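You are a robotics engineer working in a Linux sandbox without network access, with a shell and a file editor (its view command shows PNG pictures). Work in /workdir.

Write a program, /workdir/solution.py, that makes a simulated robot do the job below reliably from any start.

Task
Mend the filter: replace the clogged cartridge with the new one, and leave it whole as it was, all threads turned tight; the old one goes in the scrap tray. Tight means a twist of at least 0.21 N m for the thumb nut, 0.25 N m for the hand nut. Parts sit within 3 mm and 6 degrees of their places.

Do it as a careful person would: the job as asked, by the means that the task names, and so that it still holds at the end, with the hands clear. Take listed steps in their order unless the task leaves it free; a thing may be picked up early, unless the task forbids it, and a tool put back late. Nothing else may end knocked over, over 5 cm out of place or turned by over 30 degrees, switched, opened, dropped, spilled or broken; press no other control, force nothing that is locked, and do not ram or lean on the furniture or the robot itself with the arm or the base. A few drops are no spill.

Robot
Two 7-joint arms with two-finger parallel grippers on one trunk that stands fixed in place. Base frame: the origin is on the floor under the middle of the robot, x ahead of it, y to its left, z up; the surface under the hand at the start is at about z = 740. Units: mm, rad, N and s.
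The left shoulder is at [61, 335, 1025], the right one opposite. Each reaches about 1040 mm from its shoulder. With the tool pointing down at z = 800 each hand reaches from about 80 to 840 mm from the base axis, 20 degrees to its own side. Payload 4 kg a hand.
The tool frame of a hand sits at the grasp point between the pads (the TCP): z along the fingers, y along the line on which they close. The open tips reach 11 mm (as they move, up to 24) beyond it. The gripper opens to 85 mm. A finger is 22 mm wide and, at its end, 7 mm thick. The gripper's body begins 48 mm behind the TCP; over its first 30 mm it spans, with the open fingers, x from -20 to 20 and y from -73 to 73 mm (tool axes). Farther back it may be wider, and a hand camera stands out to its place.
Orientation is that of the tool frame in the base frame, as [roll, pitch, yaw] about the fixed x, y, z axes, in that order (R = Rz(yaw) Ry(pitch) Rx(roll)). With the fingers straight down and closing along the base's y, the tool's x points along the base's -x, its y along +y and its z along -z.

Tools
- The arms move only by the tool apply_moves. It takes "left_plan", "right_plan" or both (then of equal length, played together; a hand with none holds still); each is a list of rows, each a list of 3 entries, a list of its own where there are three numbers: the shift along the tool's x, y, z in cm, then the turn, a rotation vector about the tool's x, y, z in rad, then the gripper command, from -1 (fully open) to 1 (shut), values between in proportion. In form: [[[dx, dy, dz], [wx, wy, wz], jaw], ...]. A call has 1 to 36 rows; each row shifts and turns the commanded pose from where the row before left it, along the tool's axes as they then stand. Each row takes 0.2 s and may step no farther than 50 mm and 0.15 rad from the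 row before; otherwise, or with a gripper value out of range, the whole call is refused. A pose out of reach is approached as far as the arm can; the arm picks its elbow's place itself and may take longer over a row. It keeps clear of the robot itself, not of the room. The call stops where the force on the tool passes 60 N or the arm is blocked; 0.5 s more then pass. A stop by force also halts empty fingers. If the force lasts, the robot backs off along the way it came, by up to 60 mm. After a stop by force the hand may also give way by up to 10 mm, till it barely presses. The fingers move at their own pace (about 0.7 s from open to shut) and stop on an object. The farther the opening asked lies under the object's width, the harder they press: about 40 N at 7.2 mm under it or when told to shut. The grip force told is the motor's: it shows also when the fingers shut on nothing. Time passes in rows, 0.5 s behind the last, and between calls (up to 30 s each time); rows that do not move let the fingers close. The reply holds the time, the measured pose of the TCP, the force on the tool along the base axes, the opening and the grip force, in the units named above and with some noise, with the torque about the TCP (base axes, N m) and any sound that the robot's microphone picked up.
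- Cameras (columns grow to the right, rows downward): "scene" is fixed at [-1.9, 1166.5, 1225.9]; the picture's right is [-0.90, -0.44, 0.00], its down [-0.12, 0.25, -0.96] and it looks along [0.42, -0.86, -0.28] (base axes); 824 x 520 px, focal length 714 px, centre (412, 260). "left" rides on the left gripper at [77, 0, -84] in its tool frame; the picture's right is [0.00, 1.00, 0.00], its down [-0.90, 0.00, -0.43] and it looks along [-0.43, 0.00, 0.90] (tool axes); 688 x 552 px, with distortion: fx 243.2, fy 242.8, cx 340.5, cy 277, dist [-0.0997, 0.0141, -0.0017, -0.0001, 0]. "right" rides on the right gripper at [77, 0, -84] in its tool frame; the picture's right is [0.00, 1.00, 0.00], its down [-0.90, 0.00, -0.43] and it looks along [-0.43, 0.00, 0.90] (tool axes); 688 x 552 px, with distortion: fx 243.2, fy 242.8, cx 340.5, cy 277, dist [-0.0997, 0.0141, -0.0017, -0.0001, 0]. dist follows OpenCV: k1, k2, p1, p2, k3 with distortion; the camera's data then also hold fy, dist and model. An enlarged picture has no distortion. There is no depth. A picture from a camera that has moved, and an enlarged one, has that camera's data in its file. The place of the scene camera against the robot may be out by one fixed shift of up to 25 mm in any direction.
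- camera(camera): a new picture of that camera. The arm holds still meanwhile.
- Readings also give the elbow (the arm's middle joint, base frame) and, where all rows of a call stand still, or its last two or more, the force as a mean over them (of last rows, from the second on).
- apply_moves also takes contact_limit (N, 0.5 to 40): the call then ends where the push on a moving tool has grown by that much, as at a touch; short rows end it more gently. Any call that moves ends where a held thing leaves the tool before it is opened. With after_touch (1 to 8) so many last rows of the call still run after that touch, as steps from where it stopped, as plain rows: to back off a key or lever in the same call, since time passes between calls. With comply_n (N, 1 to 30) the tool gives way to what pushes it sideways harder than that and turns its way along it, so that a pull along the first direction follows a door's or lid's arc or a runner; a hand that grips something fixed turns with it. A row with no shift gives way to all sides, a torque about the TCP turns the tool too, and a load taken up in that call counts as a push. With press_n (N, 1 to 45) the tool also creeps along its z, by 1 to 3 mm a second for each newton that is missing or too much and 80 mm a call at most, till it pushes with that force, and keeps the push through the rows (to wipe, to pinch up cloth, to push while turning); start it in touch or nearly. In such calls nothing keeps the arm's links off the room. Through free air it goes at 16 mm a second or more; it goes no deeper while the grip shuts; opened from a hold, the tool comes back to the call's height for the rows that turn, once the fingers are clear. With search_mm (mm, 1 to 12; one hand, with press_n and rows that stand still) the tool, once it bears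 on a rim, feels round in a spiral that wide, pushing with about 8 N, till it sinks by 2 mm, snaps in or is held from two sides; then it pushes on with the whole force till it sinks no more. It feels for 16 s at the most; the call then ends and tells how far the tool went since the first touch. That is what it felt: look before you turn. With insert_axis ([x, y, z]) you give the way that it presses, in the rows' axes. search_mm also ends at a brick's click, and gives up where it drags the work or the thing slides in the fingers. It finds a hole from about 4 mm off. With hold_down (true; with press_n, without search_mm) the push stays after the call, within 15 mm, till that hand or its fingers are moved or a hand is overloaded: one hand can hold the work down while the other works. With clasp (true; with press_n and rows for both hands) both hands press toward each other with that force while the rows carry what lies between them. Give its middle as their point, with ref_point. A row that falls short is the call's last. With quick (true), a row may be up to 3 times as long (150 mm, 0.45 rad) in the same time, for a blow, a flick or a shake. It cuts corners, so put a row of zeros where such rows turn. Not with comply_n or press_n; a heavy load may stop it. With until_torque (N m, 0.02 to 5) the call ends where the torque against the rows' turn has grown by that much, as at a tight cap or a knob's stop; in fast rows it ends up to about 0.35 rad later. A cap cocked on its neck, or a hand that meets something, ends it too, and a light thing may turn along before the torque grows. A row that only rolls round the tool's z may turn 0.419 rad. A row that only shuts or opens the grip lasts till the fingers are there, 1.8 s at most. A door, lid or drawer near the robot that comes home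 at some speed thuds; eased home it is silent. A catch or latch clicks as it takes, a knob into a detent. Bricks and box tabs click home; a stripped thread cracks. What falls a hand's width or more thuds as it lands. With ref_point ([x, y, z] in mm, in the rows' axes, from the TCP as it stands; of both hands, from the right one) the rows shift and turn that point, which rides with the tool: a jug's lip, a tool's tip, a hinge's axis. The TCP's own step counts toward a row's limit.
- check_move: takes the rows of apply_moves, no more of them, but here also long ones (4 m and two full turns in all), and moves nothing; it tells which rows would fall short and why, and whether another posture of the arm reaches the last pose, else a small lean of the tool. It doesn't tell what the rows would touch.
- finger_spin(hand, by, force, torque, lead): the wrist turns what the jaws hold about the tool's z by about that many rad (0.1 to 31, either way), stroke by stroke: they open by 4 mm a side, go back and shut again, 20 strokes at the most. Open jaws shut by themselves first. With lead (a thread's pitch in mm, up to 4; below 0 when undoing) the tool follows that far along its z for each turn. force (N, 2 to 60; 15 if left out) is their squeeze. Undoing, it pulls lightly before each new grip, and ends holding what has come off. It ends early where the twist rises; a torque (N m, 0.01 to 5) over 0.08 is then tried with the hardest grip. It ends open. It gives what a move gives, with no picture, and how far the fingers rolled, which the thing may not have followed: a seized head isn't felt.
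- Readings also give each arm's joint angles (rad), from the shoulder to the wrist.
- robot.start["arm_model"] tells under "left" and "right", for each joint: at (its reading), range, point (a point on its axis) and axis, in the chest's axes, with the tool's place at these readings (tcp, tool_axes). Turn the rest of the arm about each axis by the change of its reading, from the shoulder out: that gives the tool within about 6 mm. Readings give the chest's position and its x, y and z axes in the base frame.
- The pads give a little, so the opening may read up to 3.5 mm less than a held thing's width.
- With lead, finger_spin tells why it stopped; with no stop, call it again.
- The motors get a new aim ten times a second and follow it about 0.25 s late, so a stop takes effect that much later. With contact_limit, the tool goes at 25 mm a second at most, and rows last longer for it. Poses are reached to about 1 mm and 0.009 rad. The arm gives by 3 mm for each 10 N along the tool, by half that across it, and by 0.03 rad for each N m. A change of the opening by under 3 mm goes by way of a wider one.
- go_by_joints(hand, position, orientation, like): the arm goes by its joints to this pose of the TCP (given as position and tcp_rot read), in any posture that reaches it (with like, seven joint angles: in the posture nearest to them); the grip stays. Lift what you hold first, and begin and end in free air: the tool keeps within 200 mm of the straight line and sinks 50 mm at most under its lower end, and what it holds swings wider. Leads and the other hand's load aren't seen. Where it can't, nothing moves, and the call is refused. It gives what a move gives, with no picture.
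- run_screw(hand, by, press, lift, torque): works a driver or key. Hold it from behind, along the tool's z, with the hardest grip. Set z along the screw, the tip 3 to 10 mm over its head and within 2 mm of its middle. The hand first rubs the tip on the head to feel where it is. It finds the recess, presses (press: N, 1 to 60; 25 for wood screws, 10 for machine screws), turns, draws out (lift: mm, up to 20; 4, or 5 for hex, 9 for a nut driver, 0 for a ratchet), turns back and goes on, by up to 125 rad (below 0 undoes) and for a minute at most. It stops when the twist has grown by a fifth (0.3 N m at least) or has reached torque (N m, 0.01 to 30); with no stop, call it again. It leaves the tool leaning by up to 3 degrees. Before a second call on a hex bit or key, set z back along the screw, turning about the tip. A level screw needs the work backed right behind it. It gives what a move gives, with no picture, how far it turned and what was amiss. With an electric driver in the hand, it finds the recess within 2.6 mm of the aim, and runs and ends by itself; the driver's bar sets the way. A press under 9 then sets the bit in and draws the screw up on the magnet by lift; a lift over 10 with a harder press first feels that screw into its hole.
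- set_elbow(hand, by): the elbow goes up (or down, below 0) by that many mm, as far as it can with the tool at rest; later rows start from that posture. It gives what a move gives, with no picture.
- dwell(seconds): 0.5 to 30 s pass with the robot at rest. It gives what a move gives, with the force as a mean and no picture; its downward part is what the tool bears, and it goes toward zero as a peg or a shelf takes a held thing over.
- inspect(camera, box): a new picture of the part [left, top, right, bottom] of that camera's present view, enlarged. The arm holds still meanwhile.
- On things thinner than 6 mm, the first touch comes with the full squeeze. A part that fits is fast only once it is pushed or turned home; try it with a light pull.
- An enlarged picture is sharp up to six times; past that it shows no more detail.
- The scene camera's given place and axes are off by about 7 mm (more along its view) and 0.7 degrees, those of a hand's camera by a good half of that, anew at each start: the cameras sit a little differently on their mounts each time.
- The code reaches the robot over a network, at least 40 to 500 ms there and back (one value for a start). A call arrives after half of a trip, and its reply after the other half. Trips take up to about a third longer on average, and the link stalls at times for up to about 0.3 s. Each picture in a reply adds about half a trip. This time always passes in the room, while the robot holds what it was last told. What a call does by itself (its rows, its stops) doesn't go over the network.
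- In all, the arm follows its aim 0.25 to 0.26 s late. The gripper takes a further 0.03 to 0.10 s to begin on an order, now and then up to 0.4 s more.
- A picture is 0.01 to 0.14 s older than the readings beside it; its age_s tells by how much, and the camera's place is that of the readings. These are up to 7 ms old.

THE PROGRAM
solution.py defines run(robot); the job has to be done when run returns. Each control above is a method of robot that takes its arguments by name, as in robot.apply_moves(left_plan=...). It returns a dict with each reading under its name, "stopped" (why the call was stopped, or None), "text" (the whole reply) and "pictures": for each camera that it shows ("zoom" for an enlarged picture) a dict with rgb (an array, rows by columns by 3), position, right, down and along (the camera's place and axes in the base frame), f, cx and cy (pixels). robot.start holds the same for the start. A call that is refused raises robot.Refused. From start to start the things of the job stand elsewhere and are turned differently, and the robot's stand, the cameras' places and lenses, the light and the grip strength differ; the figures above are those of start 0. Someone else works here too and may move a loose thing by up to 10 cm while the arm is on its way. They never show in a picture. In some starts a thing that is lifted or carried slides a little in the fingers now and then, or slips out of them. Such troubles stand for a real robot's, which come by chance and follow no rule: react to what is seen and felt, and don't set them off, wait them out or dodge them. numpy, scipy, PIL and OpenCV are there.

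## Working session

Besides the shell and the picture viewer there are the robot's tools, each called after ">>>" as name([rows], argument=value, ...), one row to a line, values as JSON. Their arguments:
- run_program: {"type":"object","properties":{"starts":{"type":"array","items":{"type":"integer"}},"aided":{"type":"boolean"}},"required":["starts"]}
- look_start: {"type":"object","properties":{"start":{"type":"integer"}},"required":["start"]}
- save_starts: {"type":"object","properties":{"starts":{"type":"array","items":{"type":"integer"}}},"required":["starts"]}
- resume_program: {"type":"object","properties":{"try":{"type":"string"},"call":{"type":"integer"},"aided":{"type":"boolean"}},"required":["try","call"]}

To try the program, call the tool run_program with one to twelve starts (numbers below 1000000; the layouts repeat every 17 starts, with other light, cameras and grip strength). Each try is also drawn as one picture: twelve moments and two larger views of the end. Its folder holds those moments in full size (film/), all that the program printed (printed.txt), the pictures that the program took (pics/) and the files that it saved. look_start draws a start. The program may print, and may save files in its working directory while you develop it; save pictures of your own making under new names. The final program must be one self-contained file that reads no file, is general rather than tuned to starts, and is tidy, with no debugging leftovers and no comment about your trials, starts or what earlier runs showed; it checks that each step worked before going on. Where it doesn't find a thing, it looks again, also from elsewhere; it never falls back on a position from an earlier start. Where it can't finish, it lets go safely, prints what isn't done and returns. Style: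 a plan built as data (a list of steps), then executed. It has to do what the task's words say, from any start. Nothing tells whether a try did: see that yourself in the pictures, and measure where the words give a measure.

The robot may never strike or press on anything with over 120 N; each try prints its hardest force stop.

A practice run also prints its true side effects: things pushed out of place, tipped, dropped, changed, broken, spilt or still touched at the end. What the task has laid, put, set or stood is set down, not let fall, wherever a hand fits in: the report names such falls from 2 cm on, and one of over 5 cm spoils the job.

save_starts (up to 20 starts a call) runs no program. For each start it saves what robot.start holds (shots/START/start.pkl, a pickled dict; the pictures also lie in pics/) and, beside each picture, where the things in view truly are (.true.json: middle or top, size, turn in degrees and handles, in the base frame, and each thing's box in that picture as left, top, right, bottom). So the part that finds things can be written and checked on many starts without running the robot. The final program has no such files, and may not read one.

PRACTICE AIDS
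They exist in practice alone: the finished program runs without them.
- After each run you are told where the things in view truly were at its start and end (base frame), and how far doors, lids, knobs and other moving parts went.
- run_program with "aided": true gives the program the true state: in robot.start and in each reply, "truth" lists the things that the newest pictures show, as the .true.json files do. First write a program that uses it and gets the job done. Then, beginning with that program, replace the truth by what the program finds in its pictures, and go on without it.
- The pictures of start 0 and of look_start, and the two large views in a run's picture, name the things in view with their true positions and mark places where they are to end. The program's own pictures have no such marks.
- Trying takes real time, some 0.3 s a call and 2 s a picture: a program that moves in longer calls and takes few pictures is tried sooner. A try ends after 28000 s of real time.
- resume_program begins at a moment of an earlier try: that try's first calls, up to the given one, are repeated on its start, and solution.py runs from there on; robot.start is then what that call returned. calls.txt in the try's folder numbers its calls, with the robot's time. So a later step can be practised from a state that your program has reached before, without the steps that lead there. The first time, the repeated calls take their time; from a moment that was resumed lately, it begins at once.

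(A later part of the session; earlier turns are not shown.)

```bash
cd /workdir && sed -n 1,430p src/30_job.py
```

```text
# ---------------------------------------------------------------- the job

class Job:
    """What the robot knows of the things, and the steps of the plan."""

    def __init__(self, robot):
        self.robot = robot
        self.hands = {side: Hand(robot, side) for side in ("left", "right")}
        self.hand = self.hands["left"]
        self.first = {hand: (View(robot.start["pictures"][side], hand.rot), hand.pos) for side, hand in self.hands.items()}
        self.mount = np.zeros(6)
        self.bare = None            # the table that was free at the start
        self.axis = None            # of the filter's rod
        self.inlet = 0.0            # the way from the rod to the cartridge that is changed
        self.tray = None
        self.fitted = [CARBON, OLD, BAR, THUMB_NUT, COVER, WASHER, HAND_NUT]
        self.raised = {HAND_NUT: 0.0, THUMB_NUT: 0.0}    # over their seats
        self.places = {}            # of the parts that stand on the table
        self.yaws = {}
        self.spots = {}             # kept free for parts to be put on
        self.lost = set()
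        self.scrapped = False

    # ------------------------------------------------------------ looking

    def look(self):
        side = self.hand.side
        return View(self.robot.camera(camera=side)["pictures"][side], self.hand.rot, self.mount, rows=FINGER_ROW)

    def look_closely(self, xy, z, radius):
        hand = self.hand
        lens, tcp = self.first[hand]
        ring = np.column_stack([xy + radius * unit(np.arange(8) * math.pi / 4).T, np.full(8, z)])
        ring = tcp + (ring - hand.pos) @ hand.rot @ lens.tool.T
        pixels = np.array(lens.project(ring[:, :2], ring[:, 2])[:2])
        size = np.array(lens.tones.shape[1::-1])
        half = np.minimum(np.maximum(np.ptp(pixels, axis=1) / 2, size / 12), size / 2 - 1)
        middle = np.clip((pixels.min(axis=1) + pixels.max(axis=1)) / 2, half, size - half - 1)
        box = [int(v) for v in (*(middle - half), *(middle + half))]
        view = View(self.robot.inspect(camera=hand.side, box=box)["pictures"]["zoom"], hand.rot, self.mount)
        view.table_tones = lens.table_tones
        return view

    def sight(self, part, xy, foot, yaw=0.0, reach=10.0):
        """The part's outline in a close look at where it is thought to be, or None."""
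        z = foot + part.height
        return locate(self.look_closely(xy, z, outline(part)[0].max() + reach + 6), part, xy, z, yaw, reach)

    def hover(self, xy, height=HIGH):
        """Bring the camera straight over a place, or as near to that as the arm gets."""
        xy = np.maximum(xy, [NEAREST, -np.inf])
        heading = self.hand.easy_heading(xy)
        self.travel(self.hand.reachable([*(xy + CAMERA_BEHIND * unit(heading)), height]), heading)

    def look_down_on(self, xy, height=HIGH):
        self.hover(xy, height)
        return self.look()

    def stands(self, xy):
        """Pictures of a place, then from places round it."""
        yield self.look_down_on(xy)
        for shift in ((0, 130), (0, -130), (-130, 0), (110, 0), (0, 300), (0, -300)):
            yield self.look_down_on(xy + shift, HIGH + 50)

    def pick_out(self, view, part, bare, near=None):
        """The part on the table in this picture, proved by its outline, or None."""
        score, yaws = loose_places(view, part, bare)
        score *= ~disc(self.axis, 85)
        if near is not None:
            score *= 0.5 + 0.5 * ramp(np.linalg.norm(MAP - near, axis=2), 300, 100)
        for cell in best_cells(score, MAP, 3, 25.0, 0.15):
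            fit = self.sight(part, MAP[cell], TABLE, yaws[cell])
            if fit:
                last = self.yaws.get(part, 0.0)
                fit.yaw = last + wrap(2 * (fit.yaw - last)) / 2
                self.places[part], self.yaws[part] = fit.xy, fit.yaw
                return fit
        return None

    def find(self, part):
        """Look for a part on the table. Gives its outline and a picture from straight over it."""
        near = self.places.get(part, self.axis)
        for view in self.stands(near):
            fit = self.pick_out(view, part, view.bare, near)
            if fit:
                return fit, (view if np.linalg.norm(fit.xy - view.place[:2]) < 50 else self.look_down_on(fit.xy))
        raise Lost(part, "does not stand on the table")

    def find_filter(self):
        """See where the filter stands now, by the topmost part on it."""
        top = self.fitted[-1]
        for view in self.stands(self.axis):
            middle = bowl_place(view, self.axis, 150.0)
            if top in (CARBON, OLD, NEW):
                if self.find_caps(view, middle):
                    return
                continue
            for guess in (self.axis, middle):
                fit = self.sight(top, guess, self.foot(top), self.bar_yaw(view, guess), reach=15.0)
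                if fit:
                    return self.follow(top, fit)
        raise Trouble("the filter is not to be seen")

    def bar_yaw(self, view, xy):
        yaws = colour_scores(view, BAR, patch(xy, 90.0, 1.5), self.foot(BAR) + BAR.height)[1]
        return yaws[len(yaws) // 2, len(yaws) // 2]

    def find_caps(self, view, middle):
        """Measure the open filter by its cartridges. The one that stays has the green cap."""
        ways = np.radians(np.arange(0, 360, 5))
        caps = [patch(middle + SPIGOT * unit(way), 10.0, 2.0) for way in ways]
        redness = np.array([view.sample(cap, self.foot(CARBON) + CARBON.height)[0][..., 1].mean() for cap in caps])
        greenest = np.argmin(redness)
        NOTE("caps", np.degrees(ways[greenest]), redness[greenest], redness[greenest - 36], middle - self.axis)
        carbon = self.sight(CARBON, middle + SPIGOT * unit(ways[greenest]), self.foot(CARBON))
        if not carbon or redness[greenest - len(ways) // 2] - redness[greenest] < 0.2:
            return False
        if self.fitted[-1] is not CARBON:
            fit = self.sight(self.fitted[-1], 2 * middle - carbon.xy, self.foot(CARBON), reach=14.0)
            if not fit:
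                return False
            other = fit.xy
        elif np.linalg.norm(carbon.xy - self.seat(CARBON)[0]) < 1.5:
            return True
        else:
            other = 2 * bowl_place(self.look_closely(middle, BOWL_TOP, 85.0), middle, 8.0) - carbon.xy
        self.axis, self.inlet = (carbon.xy + other) / 2, math.atan2(*(other - carbon.xy)[::-1])
        return True

    def follow(self, part, fit):
        """Take the filter's place from a part on it. One that is not threaded has some play."""
        shift = fit.xy - self.seat(part)[0]
        self.axis = self.axis + shift * (1.0 if part.lead or np.linalg.norm(shift) > 2.0 else 0.5)
        if part is BAR:
            self.inlet += wrap(2 * (fit.yaw - self.inlet)) / 2

    def find_tray(self):
        for view in self.stands(self.axis if self.tray is None else self.tray[0]):
            self.tray = tray_place(view)
            if self.tray:
                return self.tray
        raise Trouble("the scrap tray is not to be seen")

    # ------------------------------------------------------------ finding the way

    def known_relief(self):
        """How high the filter, the tray and the parts stand at each cell of the map."""
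        layers = [(slab(self.axis, self.inlet, (156, 156)), PLATE_TOP), (slab(self.axis, self.inlet, (206, 16)), TABLE + 24),
                  (disc(self.axis, BOWL_RADIUS), BOWL_TOP), (disc(self.axis, COVER.radius), TABLE + COVER.seat),
                  (disc(self.seat(NEW)[0], 7), BOWL_TOP + 4), (disc(self.axis, 5), ROD_TOP)]
        if self.tray:
            layers += [(slab(*self.tray, np.add(TRAY_SIZE[:2], margin)), z)
                       for margin, z in ((6, TABLE + TRAY_SIZE[2]), (-16, TRAY_FLOOR))]
        height = np.full(MAP.shape[:2], TABLE, np.float32)
        for where, z in layers:
            height[where] = z
        things = [(part, self.seat(part)[0], self.inlet, self.foot(part)) for part in self.fitted]
        for part, xy, yaw, foot in things + [(part, xy, self.yaws.get(part), TABLE) for part, xy in self.places.items()]:
            body = slab(xy, yaw, (2 * BAR.radius, BAR.width)) if part is BAR else disc(xy, part.width / 2)
            height = np.maximum(height, body * np.float32(foot + part.height + part.pip))
            if part is COVER:
                height = np.maximum(height, disc(xy, part.radius) * np.float32(foot + part.height - part.piece))
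        return height

    def relief(self):
        """The same, with whatever else hides the table taken to lean back as the leaflet does."""
        known = self.known_relief()
        hidden = (np.cumsum(self.bare, axis=0) > 0) & ~self.bare & (grown(known, 18.0) <= TABLE)
        hidden = binary_opening(hidden, np.ones((13, 13)))
        depth = cv2.dilate(np.cumsum(hidden, axis=0, dtype=np.float32) * CELL, np.ones((1, 15))) * hidden
        return np.maximum(known, TABLE + np.clip(LEAFLET_SLOPE * (depth - 9.0), 0.0, LEAFLET_HEIGHT))

    def travel(self, pos, heading, lean=0.0):
        """Take the empty hand up, over everything, and down to a pose."""
        hand = self.hand
        pos = np.array(pos, float)
        level = max(pos[2], HIGH)
        if np.linalg.norm(pos[:2] - hand.aim[:2]) > 15 or math.hypot(heading - hand.heading, lean - hand.lean) > 0.1:
            if hand.aim[2] < level - 1:
                hand.go(hand.reachable([*hand.aim[:2], level], hand.heading, hand.lean))
            hand.go(hand.reachable([*pos[:2], level], heading, lean), heading, lean)
        hand.go(pos, heading, lean, hold=2)

    def carry(self, pos, heading, lean=0.0, margin=9.0):
        """Take the held part to a pose. It stays close over the table and rises only to pass over things."""
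        hand, part = self.hand, self.hand.load
        relief, highest = grown(self.relief(), margin), CLEAR + part.grip
        underside = np.array([(*(share * part.radius * unit(way)), -part.grip)
                              for share in (0.0, 0.4, 0.7, 1.0) for way in np.angle(WAYS)])

        def level(x, y, heading, lean):
            ahead = part.aside * unit(heading)
            points = np.vstack([hand_skin(part.width) @ tool_axes(heading, lean).T, underside + [*ahead, 0.0]])
            z = (map_values(relief, points[:, :2] + [x, y]) - points[:, 2]).max() + GAP
            if np.linalg.norm([x, y] + ahead - self.axis) < 95.0 + part.radius:
                z = max(z, part.free + part.grip)
            return highest if hand.stretch(np.array([x, y, z]), heading, lean) else min(z, highest)

        poses = np.linspace([*hand.aim[:2], hand.heading, hand.lean], [*pos[:2], heading, lean], 50)
        levels = np.round([level(*pose) for pose in poses])
        levels = np.minimum(levels + (levels.min() - levels) % 42.0, levels.max())
        levels = np.minimum(np.maximum.accumulate(levels), np.maximum.accumulate(levels[::-1])[::-1])
        NOTE("carry", part.name, [(z - part.grip - TABLE, len(list(g))) for z, g in itertools.groupby(levels.tolist())])
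        start = 0
        for z, legs in itertools.groupby(np.maximum(levels[:-1], levels[1:])):
            stop = start + len(list(legs))
            for pose in poses[[start, stop]]:
                goal = hand.reachable([*pose[:2], z], *pose[2:])
                if np.linalg.norm(goal - hand.aim) > 3.0 or abs(pose[2] - hand.heading) > 0.01:
                    hand.go(goal, *pose[2:])
            start = stop
        hand.go(pos, heading, lean, hold=1)

    def lean_for(self, xy, heading, heights):
        """The least lean with which the hand reaches all these heights over a place, or None."""
        for lean in sorted(np.linspace(-0.48, 0.48, 25), key=abs):
            if not any(self.hand.stretch(np.array([*xy, z]), heading, lean) for z in heights):
                return float(lean)
        return None

    def choose_pose(self, view, part, xy, liked, yaw=None):
        """The heading and lean that leave the hand most room round a part on the table."""
        blocked = (view.seen & ~view.bare).astype(np.float32)
        if COVER in self.places and part is not COVER:
            blocked[disc(self.places[COVER], COVER.radius + 5)] = 3.0
        blocked = cv2.GaussianBlur(blocked, (0, 0), 2.0)
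        easy = self.hand.easy_heading(xy)
        headings = easy + (np.linspace(-2.25, 2.25, 19) if yaw is None else wrap(yaw - easy + np.array([0, math.pi])))
        jaw = part.width / 2
        outposts = [(ahead, side * left, weight) for ahead in (-12, 12) for side in (-1, 1)
                    for left, weight in ((jaw + 12, 3.0), (jaw + 26, 2.0), (60, 1.0), (78, 1.0))]
        outposts += [(ahead, left, 0.7) for ahead in (-65, -90, -115) for left in (-25, 0, 25)]
        options = []
        for heading in headings[np.abs(headings - easy) < SWING]:
            tcp = xy - part.aside * unit(heading)
            lean = self.lean_for(tcp, heading, [TABLE + part.grip, TABLE + part.grip + HOVER])
            if lean is not None:
                cost = 40 * abs(lean) + (0.8 * abs(heading - liked) if yaw is None else 4.0 * abs(wrap(heading - yaw)))
                for ahead, left, weight in outposts:
                    cost += weight * map_values(blocked, tcp + ahead * unit(heading) + left * unit(heading + math.pi / 2))
                options.append((cost, float(heading), lean))
        if not options:
            raise Trouble(f"the {part.name} is out of reach")
        return min(options)[1:]

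    def choose_spot(self, part, taken=False):
        """The free place on the table that is best for a part: room all round, well in reach, near the filter."""
        room = cv2.distanceTransform((self.bare > taken).astype(np.uint8), cv2.DIST_L2, 5) * CELL
        score = ramp(room - part.radius, 0, 50 if part is COVER else 80)
        edge = np.argmax(self.bare, axis=0) * CELL + MAP[0, 0, 0]
        score = np.minimum(score, ramp(MAP[..., 0] - np.median(edge[self.bare.any(axis=0)]), -100, 170))
        for other, xy in [*self.spots.items(), *self.places.items()]:
            if other is not part:
                gap = np.linalg.norm(MAP - xy, axis=2) - other.radius - part.radius
                score = np.minimum(score, ramp(gap, 0, 100 if COVER in (part, other) else 75 if NEW in (part, other) else 55))
        reach = np.linalg.norm(MAP - self.hand.shoulder[:2], axis=2) - part.aside * np.array([[[1]], [[-1]]])
        score = np.minimum(score, np.minimum(ramp(reach[0], 255, 310), ramp(reach[1], 620, 570)))
        best = peak(score - np.linalg.norm(MAP - self.axis, axis=2) / 3000)
        if score[best] < 0.25:
            raise Trouble(f"there is no room on the table for the {part.name}")
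        self.spots[part] = MAP[best]

    # ------------------------------------------------------------ gripping and letting go

    @staticmethod
    def over(part, xy, z, heading):
        """Where the TCP has to be for the middle of the held part to be over a place."""
        return np.array([*(xy - part.aside * unit(heading)), z])

    def let_go(self, part, rise=HOVER):
        hand = self.hand
        hand.load = None
        hand.set_jaw(max(hand.width, part.width) + 14, 2)
        if not hand.to_height(hand.aim[2] + rise, step=20):
            raise Trouble(f"the hand did not come clear of the {part.name}")

    def grip(self, part, xy, foot, heading, lean=0.0, squeeze=85.0):
        """Take a last look at a part, lower the hand round it and shut the fingers."""
        hand = self.hand
        hand.jaw = jaw_for(part.width + 14)
        self.travel(self.over(part, xy, foot + part.grip + HOVER, heading), heading, lean)
        fit = self.sight(part, xy, foot, heading)
        if not fit:
            raise Trouble(f"the {part.name} is not where it was")
        if part is BAR:
            heading += wrap(2 * (fit.yaw - heading)) / 2
        height = foot + part.grip
        hand.go(self.over(part, fit.xy, height + max(part.height + 30 - part.grip, 0) + 8, heading), heading, hold=1)
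        hand.settle()
        hand.to_height(height, step=5, contact_limit=6)
        if hand.aim[2] > height + 2.0:
            hand.to_height(height + HOVER)
            raise Trouble(f"the fingers met something over the {part.name}")
        hand.settle(0.6)
        hand.set_jaw(part.width - squeeze, 2)
        if abs(hand.width - part.width) > 4.0:
            self.let_go(part)
            raise Trouble(f"the fingers did not close on the {part.name}")
        hand.take(part)
        return fit

    def check_hold(self, part):
        """See that the part has not slid in the fingers."""
        hand = self.hand
        xy = hand.pos[:2] + part.aside * unit(hand.heading)
        fit = self.sight(part, xy, hand.pos[2] - part.grip, hand.heading, reach=6.0)
        NOTE("hold", part.name, fit and ((fit.xy - xy) @ turn([0, 0, hand.heading])[:2, :2]).round(2), fit and (round(fit.swell, 2), round(fit.share, 2)), hand.width)
        if not fit or np.linalg.norm(fit.xy - xy) > 2.8:
            raise Trouble(f"the {part.name} has slid in the fingers")

    def lower(self, lowest=TABLE + 10.0, force=4.0):
        """Lower the held part until it rests."""
        self.hand.to_height(lowest, step=5, contact_limit=force)
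        NOTE("lower", self.hand.load.name, round(self.hand.pos[2] - self.hand.load.grip, 1), self.hand.force, self.hand.stopped)

    def clear_spot(self, part, liked):
        """With the hand still empty, see that the part's spot is free. Gives the heading to put it down with."""
        taken = False
        for _ in range(5):
            if part not in self.spots:
                self.choose_spot(part, taken)
            spot = self.spots[part]
            view = self.look_down_on(spot)
            under = disc(spot, part.radius + 25)
            if (view.seen & ~view.bare)[under].mean() < 0.03:
                return self.choose_pose(view, part, spot, liked)[0]
            NOTE("spot taken", part.name, spot)
            taken = taken | (under & ~view.bare)
            del self.spots[part]
        raise Trouble(f"there is no free spot for the {part.name}")

    def put_down(self, part, heading):
        """Stand the held part on its spot."""
        spot = self.spots[part]
        self.carry(self.over(part, spot, TABLE + part.grip + GAP, heading), heading, self.hand.lean)
        self.lower()
        self.places[part], self.yaws[part] = self.spots.pop(part), heading
        self.let_go(part)
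        if not self.sight(part, spot, TABLE, heading):
            raise Lost(part, "does not stand where it was put")

    def pick_up(self, part, liked):
        """Take a part from the table so that it hangs straight under an upright hand."""
        for _ in range(3):
            fit, view = self.find(part)
            heading, lean = self.choose_pose(view, part, fit.xy, liked, fit.yaw if part is BAR else None)
            if lean:
                self.clear_spot(part, heading)
            self.grip(part, fit.xy, TABLE, heading, lean)
            del self.places[part]
            self.hand.go(self.hand.aim + [0, 0, GAP], step=10)
            if not lean:
                return
            self.put_down(part, self.hand.easy_heading(self.spots[part]))
        raise Trouble(f"the {part.name} could not be taken upright")

    # ------------------------------------------------------------ at the filter

    def foot(self, part):
        """The height of a part's foot while it is on the filter."""
        return TABLE + part.seat + self.raised.get(part, 0.0)

    def seat(self, part):
        """Where a part belongs in the filter, and the heading of a hand that misses the rod there."""
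        easy = self.hand.easy_heading(self.axis)
        aside = {OLD: SPIGOT, NEW: SPIGOT, CARBON: -SPIGOT, BAR: 0.0}.get(part)
        if aside is None:
            return self.axis, easy
        return self.axis + aside * unit(self.inlet), easy + wrap(2 * (self.inlet - easy)) / 2

    def draw_off(self, part):
        """Lift the held part straight up until it is free of the filter."""
        hand = self.hand
        start = hand.aim[2]
        if not hand.to_height(start + 12, step=4, contact_limit=10) or hand.force[2] < -8.0:
            hand.to_height(start, step=4, contact_limit=20)
            self.let_go(part)
            raise Trouble(f"the {part.name} does not come off")
        self.fitted.remove(part)
        hand.go([*hand.aim[:2], part.free + part.grip], step=20)

    def slide_on(self, part, heading):
        """Lower the held part over the rod or its spigot until it rests on its seat or on its thread."""
        hand = self.hand
        xy, foot = self.seat(part)[0], TABLE + part.seat + part.travel
        self.carry(self.over(part, xy, part.free + part.grip, heading), heading)
        self.check_hold(part)
        if part is COVER:
            hand.settle(1.5)
            hand.move(self.over(part, xy, foot + part.grip + 52, heading), step=20, hold=1)
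        hand.settle()
        self.lower(foot + part.grip - 10, 6.0)
        if hand.pos[2] > foot + part.grip + 3.0:
            hand.feel_in()
            NOTE("felt in", hand.pos[2] - foot - part.grip, hand.pos[:2] - xy, hand.force, hand.stopped)
        if abs(hand.pos[2] - foot - part.grip) > 4.0:
            raise Trouble(f"the {part.name} did not go on")
        self.fitted.append(part)
        self.raised[part] = part.travel

    def confirm(self, part):
        """See that a part sits in its place on the filter."""
        xy = self.seat(part)[0]
        fit = self.sight(part, xy, self.foot(part), self.inlet)
        if not fit or np.linalg.norm(fit.xy - xy) > 4.0:
            self.fitted.remove(part)
            raise Lost(part, "does not sit in its place")
        self.follow(part, fit)

    def still_threaded(self):
        """Pull lightly at the held nut; the hand goes back down if the thread holds."""
        hand = self.hand
        start = hand.aim[2]
        for lift in (PULL, 2 * PULL):
            hand.to_height(start + lift, hold=3)
            NOTE("pull", round(start, 1), lift, hand.force, hand.width)
            if hand.force[2] < -3.0:
                hand.to_height(start)
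                return True
        return False

    def stroke(self, part, heading, **options):
        """Turn the held nut to this heading and go with its travel. False where the turn was cut short."""
        hand = self.hand
        before = hand.heading
        whole = hand.move(hand.aim + [0, 0, part.lead * (heading - before) / math.tau], heading, **options)
        self.raised[part] += part.lead * (hand.heading - before) / math.tau
        NOTE("stroke", round(self.raised[part], 1), hand.pos - hand.aim, hand.force, hand.twist, round(hand.joints[6], 2), hand.stopped)
```

```bash
cd /workdir && sed -n 431,860p src/30_job.py
```

```text
        return whole

    def wind_back(self, part, heading):
        """Open, turn back to this heading and shut again."""
        hand = self.hand
        hand.load = None
        hand.set_jaw(part.width + 10)
        hand.go([*self.axis, self.foot(part) + part.grip], heading, hold=1)
        hand.settle(0.8)
        hand.set_jaw(part.width - 5)
        hand.load = part
        hand.check_load()

    # ------------------------------------------------------------ the steps

    def survey(self):
        """Find the filter, the new cartridge, the tray and the free table; measure the camera's mount."""
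        views = [view for view, _ in self.first.values()]
        guesses = filter_places(views, views[0].bare | views[1].bare)
        side, other = ("right", "left") if guesses and guesses[0][1] < 0 else ("left", "right")
        hand = self.hand = self.hands[side]
        self.hands[other].stow()
        hand.go(hand.reachable([*hand.aim[:2], HIGH + 75]))
        hand.unwind()
        middle = guesses[0] if guesses else np.array([450.0, 0.0])
        outward = math.copysign(1.0, hand.shoulder[1])
        for shift in ((-40, 430), (0, 200), (0, -240), (0, 0)):
            xy = middle + np.multiply(shift, [1, outward])
            views.append(self.look_down_on(xy, HIGH + 50))
        self.bare = functools.reduce(np.logical_or, [view.bare for view in views])
        for guess in filter_places(views, self.bare):
            if self.measure_rod(guess):
                break
        else:
            raise Trouble("the filter is not to be seen")
        self.inlet = self.bar_yaw(self.look_down_on(self.axis), self.axis)
        for view in views[2:]:
            self.tray = self.tray or tray_place(view)
        scores = [loose_places(view, NEW, self.bare)[0] for view in views]
        total = np.sum(np.maximum(scores, 0), axis=0) * ~disc(self.axis, 110)
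        self.places[NEW] = MAP[peak(total)]
        self.bare |= disc(self.find(NEW)[0].xy, 45.0)
        for part in (COVER, BAR, HAND_NUT, THUMB_NUT, WASHER):
            self.choose_spot(part)
        NOTE("survey", self.axis, math.degrees(self.inlet), self.tray, self.places.values(), [(p.name, xy) for p, xy in self.spots.items()])

    def measure_rod(self, guess):
        """See the hand nut from several sides: that gives the rod's place and the camera's mount."""
        hand = self.hand
        foot = TABLE + HAND_NUT.seat
        top = foot + HAND_NUT.height
        self.look_down_on(guess)
        fit = self.sight(HAND_NUT, guess, foot, reach=25.0)
        if not fit:
            return False
        sightings = []
        for swing, behind, rise in ((0, 77, 120), (0, 0, 65), (-1.9, 0, 65), (-1.9, 60, 65), (1.9, 0, 110), (1.9, 0, 65)):
            heading = hand.easy_heading(fit.xy) + swing
            hand.go(hand.reachable([*(fit.xy + behind * unit(heading)), top + rise]), heading, hold=2)
            view = self.look_closely(fit.xy, top, 42.0)
            seen = locate(view, HAND_NUT, fit.xy, top, reach=18.0)
            if seen:
                sightings.append((view, seen.points))
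        if len(sightings) < 5:
            return False
        mount, axis, scatter = calibrate(sightings, top, HAND_NUT.face, fit.xy)
        NOTE("calibrated", mount.round(4), axis.round(2), round(scatter, 2), len(sightings))
        if scatter < 0.4:
            self.mount, self.axis = mount, axis
        return scatter < 0.4

    def unscrew(self, part):
        if part not in self.fitted:
            return
        hand = self.hand
        down = self.clear_spot(part, hand.easy_heading(self.axis) + SWING)
        self.find_filter()
        easy = hand.easy_heading(self.axis)
        self.follow(part, self.grip(part, self.axis, self.foot(part), easy - SWING))
        for _ in range(12):
            self.stroke(part, easy + SWING)
            if self.raised[part] > part.travel - 0.5 * part.lead and not self.still_threaded():
                hand.set_jaw(0.0)
                self.draw_off(part)
                return self.put_down(part, down)
            self.raised[part] = min(self.raised[part], part.travel)
            self.wind_back(part, easy - SWING)
        self.let_go(part)
        raise Trouble(f"the {part.name} does not come off")

    def take_off(self, part):
        if part not in self.fitted:
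            return
        down = self.clear_spot(part, self.seat(part)[1])
        self.find_filter()
        xy, heading = self.seat(part)
        self.follow(part, self.grip(part, xy, self.foot(part), heading if part is BAR else down))
        self.draw_off(part)
        self.put_down(part, down)

    def scrap(self, part):
        if self.scrapped:
            return
        hand = self.hand
        middle, yaw = self.find_tray()
        heading = hand.easy_heading(middle)
        sides = turn([0.0, 0.0, yaw])[:2, :2]
        heights = [TRAY_FLOOR + part.grip, TRAY_FLOOR + part.grip + 55]
        for inward in np.linspace(0, 60, 7):
            xy = middle + sides @ np.clip(inward * unit(heading) @ sides, [-36, -22], [36, 22])
            lean = self.lean_for(xy, heading, heights)
            if lean == 0:
                break
        if lean is None:
            raise Trouble("the scrap tray is out of reach")
        NOTE("tray", middle, xy, lean)
        if part in self.fitted:
            self.find_filter()
            self.grip(part, self.seat(part)[0], self.foot(part), self.seat(part)[1])
            self.draw_off(part)
        else:
            self.pick_up(part, heading)
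        heading = heading if lean else hand.heading
        self.carry([*(xy - 35 * math.sin(lean) * unit(heading)), heights[1]], heading, lean, margin=9.0 + 50.0 * abs(lean))
        self.lower()
        rests = hand.pos[2] < heights[0] + 12.0
        self.let_go(part, 50.0)
        if np.linalg.norm(self.find_tray()[0] - middle) > 15.0 or not rests:
            raise Lost(part, "may have missed the tray")
        self.places[part], self.scrapped = xy, True

    def put_on(self, part):
        if part in self.fitted:
            return
        hand = self.hand
        if part in (BAR, NEW):
            self.find_filter()
        heading = self.seat(part)[1]
        self.pick_up(part, heading)
        self.slide_on(part, heading if part in (BAR, NEW) else hand.heading)
        self.let_go(part)
        self.confirm(part)

    def screw_on(self, part):
        hand = self.hand
        easy = hand.easy_heading(self.axis)
        if part in self.fitted:
            self.grip(part, self.axis, self.foot(part), easy + SWING, squeeze=5.0)
        else:
            self.pick_up(part, easy + 1.5)
            self.slide_on(part, hand.heading)
            hand.set_jaw(part.width - 5)
            hand.go(hand.aim, easy + SWING)
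        hand.to_height(hand.aim[2] - 1.5)
        caught = False
        for count in range(14):
            if not self.stroke(part, easy - SWING, until_torque=0.12) and self.raised[part] < 1.5 * part.lead:
                break
            caught = caught or self.still_threaded()
            if not caught:
                self.raised[part] = part.travel
                if count == 3:
                    self.draw_off(part)
                    self.lost.add(part)
                    raise Trouble(f"the {part.name} does not catch its thread")
                hand.to_height(self.foot(part) + part.grip, step=3, contact_limit=5)
            self.raised[part] = max(self.raised[part], 0.0)
            self.wind_back(part, easy + SWING)
            if not caught:
                hand.to_height(hand.aim[2] - 1.5)
        self.raised[part] = 0.0
        self.wind_back(part, easy)
        tight = any(hand.tighten(part) for _ in range(3))
        self.let_go(part)
        self.confirm(part)
        if not tight:
            raise Trouble(f"the {part.name} is not tight")

    def stand_back(self):
        self.rise()
        self.look()

    # ------------------------------------------------------------ when a step fails

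    def rise(self):
        """Bring the empty hand up, with the elbow upright."""
        hand = self.hand
        hand.go(hand.reachable([*hand.aim[:2], max(hand.aim[2], HIGH)], hand.heading, hand.lean))
        hand.aim = hand.reachable(hand.aim)
        hand.unwind()

    def free_hand(self):
        """Let go of a part on the filter; stand any other on the table."""
        hand, part = self.hand, self.hand.load
        if part in self.fitted:
            self.let_go(part)
        elif part:
            self.lost.add(part)
            if part not in self.spots:
                self.choose_spot(part)
            self.put_down(part, hand.heading)
        else:
            hand.set_jaw(hand.width + 14)

    def track_down(self, part, near):
        """Search the table and the filter for a part. Gives its piece's middle and axes, and the way to its top."""
        seat, seat_height = self.seat(part)[0], TABLE + part.seat + part.travel
        guesses = [np.array([*seat, seat_height + part.height - part.piece / 2])] if np.linalg.norm(near - seat) < 40 else []
        outside = self.axis + [0.0, math.copysign(400.0, self.hand.shoulder[1])]
        views, tried, best = [], [], (0.0,)
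        for middle, spread in ((near, 1.0), (self.axis, 2.2), (self.axis, -2.2), (outside, 2.2)):
            views += [self.look_down_on(xy, HIGH + 50) for xy in middle + spread * TRIANGLE]
            self.bare |= functools.reduce(np.logical_or, [view.bare for view in views])
            relief = self.known_relief()
            covered = newly_covered(views, relief, self.bare)
            guesses += fallen_places(views, part, relief, covered)
            while guesses and best[0] < 0.72:
                guess = guesses.pop(0)
                if any(np.linalg.norm(guess - other) < 15 for other in tried):
                    continue
                tried.append(guess)
                floor = np.median(relief[disc(guess[:2], part.width / 2)])
                score, *pose = self.examine(part, guess, seat_height if np.linalg.norm(guess[:2] - seat) < 12 else floor)
                score += 0.15 * covered[disc(pose[0][:2], part.radius)].any()
                NOTE("   fitted", part.name, guess, floor, round(score, 2), pose[0], pose[2])
                best = max(best, (score, *pose), key=lambda fit: fit[0])
            if best[0] > 0.55:
                return best[1:]
        raise Trouble(f"the {part.name} is not to be seen")

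    def examine(self, part, guess, floor):
        """Look closely at a place from three sides: how well the part fits there, its pose and the way to its top."""
        views = []
        for shift in TRIANGLE:
            self.hover(guess[:2] + shift, max(HIGH, guess[2] + 200))
            views.append(self.look_closely(guess[:2], guess[2], part.radius + part.height / 2 + 24))
        score, middle, axes = fit_pose(views, part, guess, floor)
        return score, middle, axes, top_end(views, part, middle, axes)

    def upside_down(self, part, middle):
        top = middle[2] + part.piece / 2
        self.hover(middle[:2], max(top + 150, HIGH - 80))
        return shows_mark(self.look_closely(middle[:2], top, part.face + 12), part, middle[:2], top)

    def all_round(self, xy):
        return self.hand.easy_heading(xy) + np.linspace(-2.25, 2.25, 13)

    def holds(self, part, middle, axes, up):
        """The ways to hold a fallen part: the heading, the point between the jaws and the width there."""
        lengthwise = axes[:, 0] if part is BAR else up
        way = math.atan2(lengthwise[1], lengthwise[0])
        slack = max(np.abs(corners(part) @ axes.T @ lengthwise).max() - 15.0, 0.0)
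        holds = [(heading, middle + slide * lengthwise, part.width)
                 for heading in (self.all_round(middle) if abs(lengthwise[2]) > 0.99 else (way, way + math.pi))
                 for slide in np.unique(np.linspace(-slack, slack, 5))]
        if abs(up[2]) < 0.2 and part not in (BAR, COVER):
            holds += [(way + side * math.pi / 2, middle + up * part.pip / 2, part.height + part.pip) for side in (-1, 1)]
        holds = [(self.hand.within_range(middle, heading), point, width) for heading, point, width in holds]
        return [hold for hold in holds if abs(hold[0] - self.hand.easy_heading(middle)) < SWING]

    def plan_regrip(self, part, middle, axes, up):
        """How to take a fallen part and set it on its spot as near to upright as may be.

        Gives the width to close on, the two poses of the hand, and the way that the part's top will then point.
        """
        hand, spot, relief = self.hand, self.spots[part], self.relief()
        reliefs = np.dstack([grown(relief, margin) for margin in (0.0, 3.0, 12.0)])
        piece = corners(part) @ axes.T

        def cost(skin, tcp, heading, lean, gap, swing=0.0):
            points = tcp + skin @ tool_axes(heading, lean).T
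            touches, tight, near = (points[:, 2:] - map_values(reliefs, points[:, :2])).min(axis=0) < gap
            if touches or any(hand.stretch(tcp + [0, 0, rise], heading, lean) for rise in (0, 60)):
                return math.inf
            return lean ** 2 + 0.3 * abs(abs(heading - hand.easy_heading(tcp)) - swing) + 8 * tight + near

        options = []
        pad = [(across, 0.0, depth) for across in (-7.0, 0.0, 7.0) for depth in (6.0, 12.0, 16.0, 19.0)]
        for (heading, between, width), lean, point in itertools.product(
                self.holds(part, middle, axes, up), np.radians(range(-60, 50, 5)), pad):
            tool, skin = tool_axes(heading, lean), hand_skin(min(width + 10, 85.0))
            tcp = between - tool @ point
            held = (middle - tcp) @ tool
            over_body = (skin - held) @ (up @ tool) + part.piece / 2
            if held[2] + (piece @ tool[:, 2]).min() < -24 or (part is COVER and over_body.min() < 1.0):
                continue
            grip_cost = cost(skin, tcp, heading, lean, 0.5) + np.abs(point).sum() / 20 + np.linalg.norm(between - middle) / 60
            tilt = math.atan2(up[:2] @ unit(heading), up[2])
            ends = [(lean + wrap(tilt - pitch), pitch, 5 * abs(pitch)) for pitch in (0.0, math.pi / 2, -math.pi / 2)]
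            for end_lean, pitch, price in [(lean, None, 20.0)] if width != part.width else ends[:1] if part is BAR else ends:
                rest = part.height - part.piece / 2 if pitch == 0 else part.radius
                if (grip_cost < math.inf and -1.14 < end_lean < 0.88
                        and rest + ((skin - held) @ tool_axes(0.0, end_lean)[2]).min() > -2.0):
                    options.append((grip_cost + end_lean ** 2 + price, width, (tcp, heading, lean), skin, held, end_lean, rest, pitch))
        for _, width, grip, skin, held, lean, rest, pitch in sorted(options, key=lambda option: option[0]):
            ends = [([*spot, TABLE + rest] - tool_axes(heading, lean) @ held, heading, lean) for heading in self.all_round(spot)]
            costs = [cost(skin, *end, -2.5, abs(pitch or 0.0)) for end in ends]
            if min(costs) < math.inf:
                end = ends[np.argmin(costs)]
                return width, grip, end, tool_axes(*end[1:]) @ (up @ tool_axes(*grip[1:]))
        raise Trouble(f"the hand cannot get at the {part.name}")

    def regrip(self, part, width, grip, end):
        """Take a fallen part in one pose of the hand and set it down in another."""
        hand = self.hand
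        hand.jaw = jaw_for(width + 10)
        self.travel(grip[0] + [0, 0, 60], *grip[1:])
        hand.settle(1.0)
        hand.to_height(grip[0][2] + 30, step=5, contact_limit=8)
        hand.settle()
        hand.to_height(grip[0][2], step=5, contact_limit=6)
        NOTE("   at part", hand.pos - grip[0], hand.stopped)
        if hand.aim[2] > grip[0][2] + 4.0:
            raise Trouble(f"the fingers met something over the {part.name}")
        hand.set_jaw(0.0, 2)
        NOTE("   shut", hand.width)
        if abs(hand.width - width) > 4.0:
            raise Trouble(f"the fingers did not close on the {part.name}")
        if not hand.to_height(hand.aim[2] + 15, step=4, contact_limit=12):
            raise Trouble(f"the {part.name} is caught")
        hand.take(part)
        self.carry(end[0] + [0, 0, GAP], *end[1:], margin=45.0)
        self.lower()
        NOTE("   set down", hand.pos - end[0])
        self.let_go(part)

    def retrieve(self, part):
        """Find a part that got away. Unless it fell where it belongs, stand it on a free place."""
        if part in self.fitted:
            self.fitted.remove(part)
        near, expected = self.places.pop(part, self.hand.aim[:2]), np.zeros(3)
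        with contextlib.suppress(Trouble):
            self.find_filter()
        for _ in range(7):
            middle, axes, up = self.track_down(part, near)
            near, foot = middle[:2], middle[2] + part.piece / 2 - part.height
            standing = abs(up[2]) > 0.96 and foot > TABLE - 8
            if standing:
                up = np.array([0.0, 0.0, -1.0 if part.mark and self.upside_down(part, middle) else 1.0])
            elif up @ expected < -0.7:
                up = -up
            NOTE("   found", part.name, middle, up)
            if part is OLD and self.tray and map_values(slab(*self.tray, TRAY_SIZE[:2]), near) and middle[2] < TRAY_FLOOR + 42:
                self.places[part], self.scrapped = near, True
                break
            if standing and up[2] > 0:
                self.raised[part] = float(np.clip(foot - TABLE - part.seat, 0.0, part.travel))
                if (abs(foot - self.foot(part)) < 3.0 and np.linalg.norm(near - self.seat(part)[0]) < 4.0
                        and (part is not BAR or abs(axes[:2, 0] @ unit(self.inlet)) > 0.997)):
                    self.fitted.append(part)
                    break
                if abs(foot - TABLE) < 3.5 and self.relief()[disc(near, part.radius + 30)].max() <= TABLE:
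                    self.places[part], self.yaws[part] = near, math.atan2(axes[1, 0], axes[0, 0])
                    self.spots.pop(part, None)
                    break
            self.clear_spot(part, self.hand.heading)
            width, grip, end, expected = self.plan_regrip(part, middle, axes, up)
            NOTE("   regrip", width, grip[0], np.degrees(grip[1:]), end[0], np.degrees(end[1:]), expected)
            self.regrip(part, width, grip, end)
            near = self.spots[part]
            self.rise()
        else:
            raise Trouble(f"the {part.name} could not be stood up")
        self.lost.remove(part)

    def recover(self):
        """After a step has failed: empty the hand, and see where things are."""
        self.free_hand()
        self.rise()
        for stray in list(self.lost):
            self.retrieve(stray)
        if self.axis is not None:
            self.find_filter()

    def give_up(self):
        """Set down what the hand holds, and bring it clear."""
        for action in (self.free_hand, self.free_hand, self.rise):
            try:
                action()
            except (Trouble, self.robot.Refused) as trouble:
                print(f"leaving off: {trouble}")

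    def attempt(self, action, part):
        """Do a step, picking up after what goes wrong. False where it could not be done."""
        for count in range(ATTEMPTS):
            NOTE("STEP", action, part and part.name)
            try:
                if count:
                    self.recover()
                elif self.axis is not None:
                    self.rise()
                getattr(self, action)(*([part] if part else []))
                return True
            except (Trouble, self.robot.Refused) as trouble:
                NOTE("TROUBLE", trouble)
                print(f"{action}: {trouble}")
                if isinstance(trouble, Lost):
                    self.lost.add(trouble.part)
        return False


PLAN = [
    ("survey", None),
    ("unscrew", HAND_NUT),
    ("take_off", WASHER),
    ("take_off", COVER),
    ("unscrew", THUMB_NUT),
    ("take_off", BAR),
    ("scrap", OLD),
    ("put_on", NEW),
    ("put_on", BAR),
    ("screw_on", THUMB_NUT),
    ("put_on", COVER),
    ("put_on", WASHER),
    ("screw_on", HAND_NUT),
    ("stand_back", None),
]


def run(robot):
    job = Job(robot)
    for index, (action, part) in enumerate(PLAN):
        if not job.attempt(action, part):
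            job.give_up()
            print("Not done:", "; ".join(f"{step} {thing.name}" if thing else step for step, thing in PLAN[index:]))
            return
```

```bash
cd /workdir; cat build.sh; cat dev/harness.py; cat dev/drops.py; cat dev/x_hazard.py; cat dev/pf.py; cat show.py; cat ev.py
```

```text
#!/bin/sh
cd /workdir
if [ "$1" = dev ]; then cat src/*.py dev/harness.py > solution.py; else cat src/*.py | grep -v '^ *NOTE(' > solution.py; fi
python3 -c "import ast;ast.parse(open('solution.py').read())" && wc -l solution.py


import pickle, time, traceback
np.set_printoptions(suppress=True, linewidth=200, precision=2)
_LOG = open("log.txt", "w")
_FINE = open("fine.txt", "w")
_S = dict(t=0.0, n=0, truth={}, job=None, recs=[])
def NOTE(*a): print(f"[{_S['t']:.0f}/{_S['n']}]", *[x[:75] if isinstance(x, str) and x.startswith("stopped in") else x for x in a], file=_LOG, flush=True)
class _Spy:
    def __init__(s, robot):
        s.r = robot; s.start = robot.start; s.Refused = robot.Refused; s.see(robot.start)
    def see(s, r):
        job = _S["job"]; h = job and job.hand
        for t in r.get("truth", []) or []:
            n = t["name"]
            if "centre" not in t: continue
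            c = np.array(t["centre"]); old = _S["truth"].get(n)
            if h and h.load and h.load.name == n:
                rel = (c - h.pos); rel[:2] = rel[:2] @ turn([0, 0, h.heading])[:2, :2]
                NOTE("   T held", n, rel.round(1), "tilt", t["tilt"], "foot", round(t["foot_top_z"][0] - h.pos[2] + h.load.grip, 1))
            elif old is None or np.abs(c - old[0]).max() > 1.5 or abs(t["tilt"] - old[1]) > 1 or (n == "filter head" and abs(t["yaw"] - old[2]) > 1):
                NOTE("   T", n, t["centre"], "yaw", t["yaw"], "tilt", t["tilt"])
            _S["truth"][n] = (c, t["tilt"], t["yaw"])
    def __getattr__(s, name):
        def call(**k):
            r = getattr(s.r, name)(**k); _S["n"] += 1; _S["t"] = r.get("clock", _S["t"])
            if r.get("stopped") and "contact_limit" not in k and "until_torque" not in k: NOTE("   stopped:", r["stopped"])
            if "left_elbow" in r and r["left_elbow"][2] < _S.get("elbow", 1250) - 10: _S["elbow"] = r["left_elbow"][2]; NOTE("   low elbow", r["left_elbow"])
            txt = r.get("text", ""); h = _S["job"] and _S["job"].hand
            if h and h.load and "left_position" in r:
                print(f"[{_S['t']:.1f}/{_S['n']}]", h.load.name, r["left_position"], "foot", round(r["left_position"][2] - h.load.grip - 740), r["left_gripper_width"], r["left_grip_force"], r["left_wrist_force"], (r["stopped"] or "")[:60], file=_FINE, flush=True)
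            for w in ("sound", "thud", "crack", "click"):
                if w in txt: NOTE("   heard:", txt[txt.index(w):txt.index(w) + 40].replace("\n", " | ")); break
            if r.get("pictures"):
                s.see(r); h = _S["job"].hand
                _S["recs"].append(dict(n=_S["n"], rot=h.rot.copy(), pos=h.pos.copy(), mount=_S["job"].mount.copy(), load=h.load and h.load.name, truth=r.get("truth")))
            return r
        return call
_init = Job.__init__
def _init2(s, robot):
    _init(s, robot); _S["job"] = s
Job.__init__ = _init2
_locate = locate
def locate(view, part, xy, z, yaw=0.0, reach=12.0):
    f = _locate(view, part, xy, z, yaw, reach); t = _S["truth"].get(part.name)
    _S["recs"][-1].update(part=part.name, xy=np.array(xy), z=z, yaw=yaw, reach=reach)
    NOTE("   see", part.name, "NONE" if not f else f"{f.xy.round(1)} moved {(f.xy - xy).round(1)} err {t and (f.xy - t[0][:2]).round(1)} swell {f.swell:.2f} share {f.share:.2f}")
    return f
def _truth(part):
    t = _S["truth"].get(part.name); return t and (t[0] + [0, 0, 54.5 * (part is COVER) * (t[1] < 10)], t[1])
_track = Job.track_down
def _track2(s, part, near):
    n0 = _S["n"]
    try: r = _track(s, part, near)
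    except Trouble:
        t = _truth(part); NOTE("MISSED", part.name, t); n1 = _S["n"]
        if t[0][2] > 700:
            for d in TRIANGLE:
                s.hover(t[0][:2] + d, max(HIGH, t[0][2] + 200)); s.look_closely(t[0][:2], t[0][2], part.radius + part.height / 2 + 20)
        _S["tracks"].append((part.name, n0, n1, t, None, s.relief(), _S["n"])); raise
    t = _truth(part); NOTE("TRACKED", part.name, r[0], "up", r[2], "err", r[0] - t[0], "tilt", t[1], "from axis", round(np.linalg.norm(t[0][:2] - s.axis)))
    _S["tracks"].append((part.name, n0, _S["n"], t, r, s.relief(), _S["n"]))
    return r
Job.track_down = _track2
_S["tracks"] = []
_run = run
def run(robot):
    try: _run(_Spy(robot))
    except Exception:
        NOTE(traceback.format_exc()); print(traceback.format_exc()[-400:])
    finally:
        NOTE("END"); pickle.dump(_S["recs"], open("recs.pkl", "wb")); pickle.dump(_S["tracks"], open("tracks.pkl", "wb"))

# practice drops: the fingers open now and then on the way of a carried part
_rng = np.random.default_rng()
_D = dict(armed=False, hazard={})
_play = Hand.play
def _play2(s, rows, **options):
    job = _S["job"]
    if _D["armed"] and s.load and s.load not in job.fitted and not options:
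        for k, row in enumerate(rows):
            if np.linalg.norm(row[0]) > 0.3 and _rng.uniform() < _D["hazard"].get(s.load, 0.0):
                _D["armed"] = False
                at = s.aim + sum(tool_axes(s.heading, s.lean) @ r[0] for r in rows[:k + 1]) * 10
                NOTE("DROP", s.load.name, "row", k, "of", len(rows), "foot", round(at[2] - s.load.grip - TABLE), "from axis", round(np.linalg.norm(at[:2] - job.axis)))
                rows = (rows + s.still(3))[:k + 3]
                _play(s, [[r[0], r[1], jaw_for(s.load.width + 20) if i >= k else r[2]] for i, r in enumerate(rows)])
                s.play(s.still(3)); s.stopped = "dropped"; return
    _play(s, rows, **options)
Hand.play = _play2
_retrieve = Job.retrieve
def _retrieve2(s, part):
    t0 = _S["t"]; _retrieve(s, part); t = _truth(part); NOTE("RECOVERED", part.name, t, "in", round(_S["t"] - t0))
    if part in (WASHER, BAR) and part in s.places:
        xy = s.places[part]; h = s.hand; e = h.easy_heading(xy); h.jaw = -1.0
        s.travel(h.reachable([*(xy + 30 * unit(e)), TABLE + part.height + 100]), e); s.look_closely(xy, TABLE + part.height, part.radius + 10)
        _S["recs"][-1].update(face=part.name, xy=xy, tilt=_truth(part)[1])
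Job.retrieve = _retrieve2
_track3 = Job.track_down
def _track4(s, part, near):
    if part in _D.setdefault("gone", set()): raise Trouble("gone")
    try: return _track3(s, part, near)
    except Trouble: _D["gone"].add(part); raise
Job.track_down = _track4
def _run(robot):
    job = Job(robot); failed = set()
    _D["hazard"] = HAZARD
    for action, part in PLAN:
        if part in failed: continue
        _D["armed"] = True
        if not job.attempt(action, part):
            NOTE("FAILED", action, part and part.name, part and _truth(part)); job.give_up(); failed |= job.lost | {part}; job.lost.clear()
            if part is None or part in job.fitted: return
HAZARD = {HAND_NUT: 0.025, WASHER: 0.025, COVER: 0.025, THUMB_NUT: 0.025, BAR: 0.025, OLD: 0.05, NEW: 0.05}
exec(open('dev/load.py').read())
import time
PARTS={p.name:p for p in (HAND_NUT,WASHER,COVER,THUMB_NUT,BAR,OLD,NEW)}
def mk(r,run):
    v=View(loadpic(r['file']),r['rot'],r['mount'],rows=None if 'zoom' in r['file'] else 290)
    if 'zoom' in r['file']: v.table_tones=View(loadpic(f'runs/{run}/pics/000_left.png')).table_tones
    return v
def draw(views,part,m,a,size=260):
    out=[]
    for v in views:
        im=v.picture['rgb'].copy(); e,_=silhouettes(v,part,m[None],a[None])
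        for p in e[0]: cv2.circle(im,(int(round(p.real)),int(round(p.imag))),2,(255,0,255),-1)
        out.append(cv2.resize(im,(size,size*4//5),interpolation=cv2.INTER_AREA))
    return np.hstack(out)
def tracks(run):
    """yields (part, truth, wide views, zoom triples, relief)"""
    R=recs(run)
    for name,n0,n1,t,res,rel,n2 in pickle.load(open(f'runs/{run}/tracks.pkl','rb')):
        ns=[n for n in R if n0<n<=n2]
        wide=[n for n in ns if 'zoom' not in R[n]['file']]; zs=[n for n in ns if 'zoom' in R[n]['file']]
        yield dict(run=run,part=PARTS[name],t=t,wide=wide,zooms=[zs[i:i+3] for i in range(0,len(zs),3)],rel=rel,R=R,res=res)
def aim_of(vs):
    """the point that three zooms are centred on"""
    A=np.zeros((3,3));b=np.zeros(3)
    for v in vs:
        p=v.picture;h,w=p['rgb'].shape[:2]
        d=v.axes@np.array([(w/2-p['cx'])/p['f'],(h/2-p['cy'])/p.get('fy',p['f']),1]);d/=np.linalg.norm(d);P=np.eye(3)-np.outer(d,d);A+=P;b+=P@v.place
    return np.linalg.solve(A,b)
import sys;sys.path.insert(0,'dev')
from v0 import *
from mont import mont
import os
if os.path.exists('/tmp/m.png'): os.remove('/tmp/m.png')
fs=[]
for a in sys.argv[3:]:
    run,ns=a.split(':');R=recs(run)
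    fs+=[R[int(n)]['file'] for n in ns.split(',')]
mont(fs,'/tmp/m.png',int(sys.argv[1]),float(sys.argv[2]))
import sys,glob,re
pat=sys.argv[2] if len(sys.argv)>2 else r'TROUBLE|LOST|heard|felt in|low elbow|spot taken|stopped:|Error'
for f in sorted(glob.glob(f'runs/{sys.argv[1]}*/log.txt')):
    out=[l.rstrip()[:int(sys.argv[3]) if len(sys.argv)>3 else 150] for l in open(f) if re.search(pat,l) and 'tighten' not in l.split()[1:2] or ('tighten' in pat and 'tighten' in l)]
    print('==',f.split('/')[1]); print('\n'.join(out)) if out else 0
```

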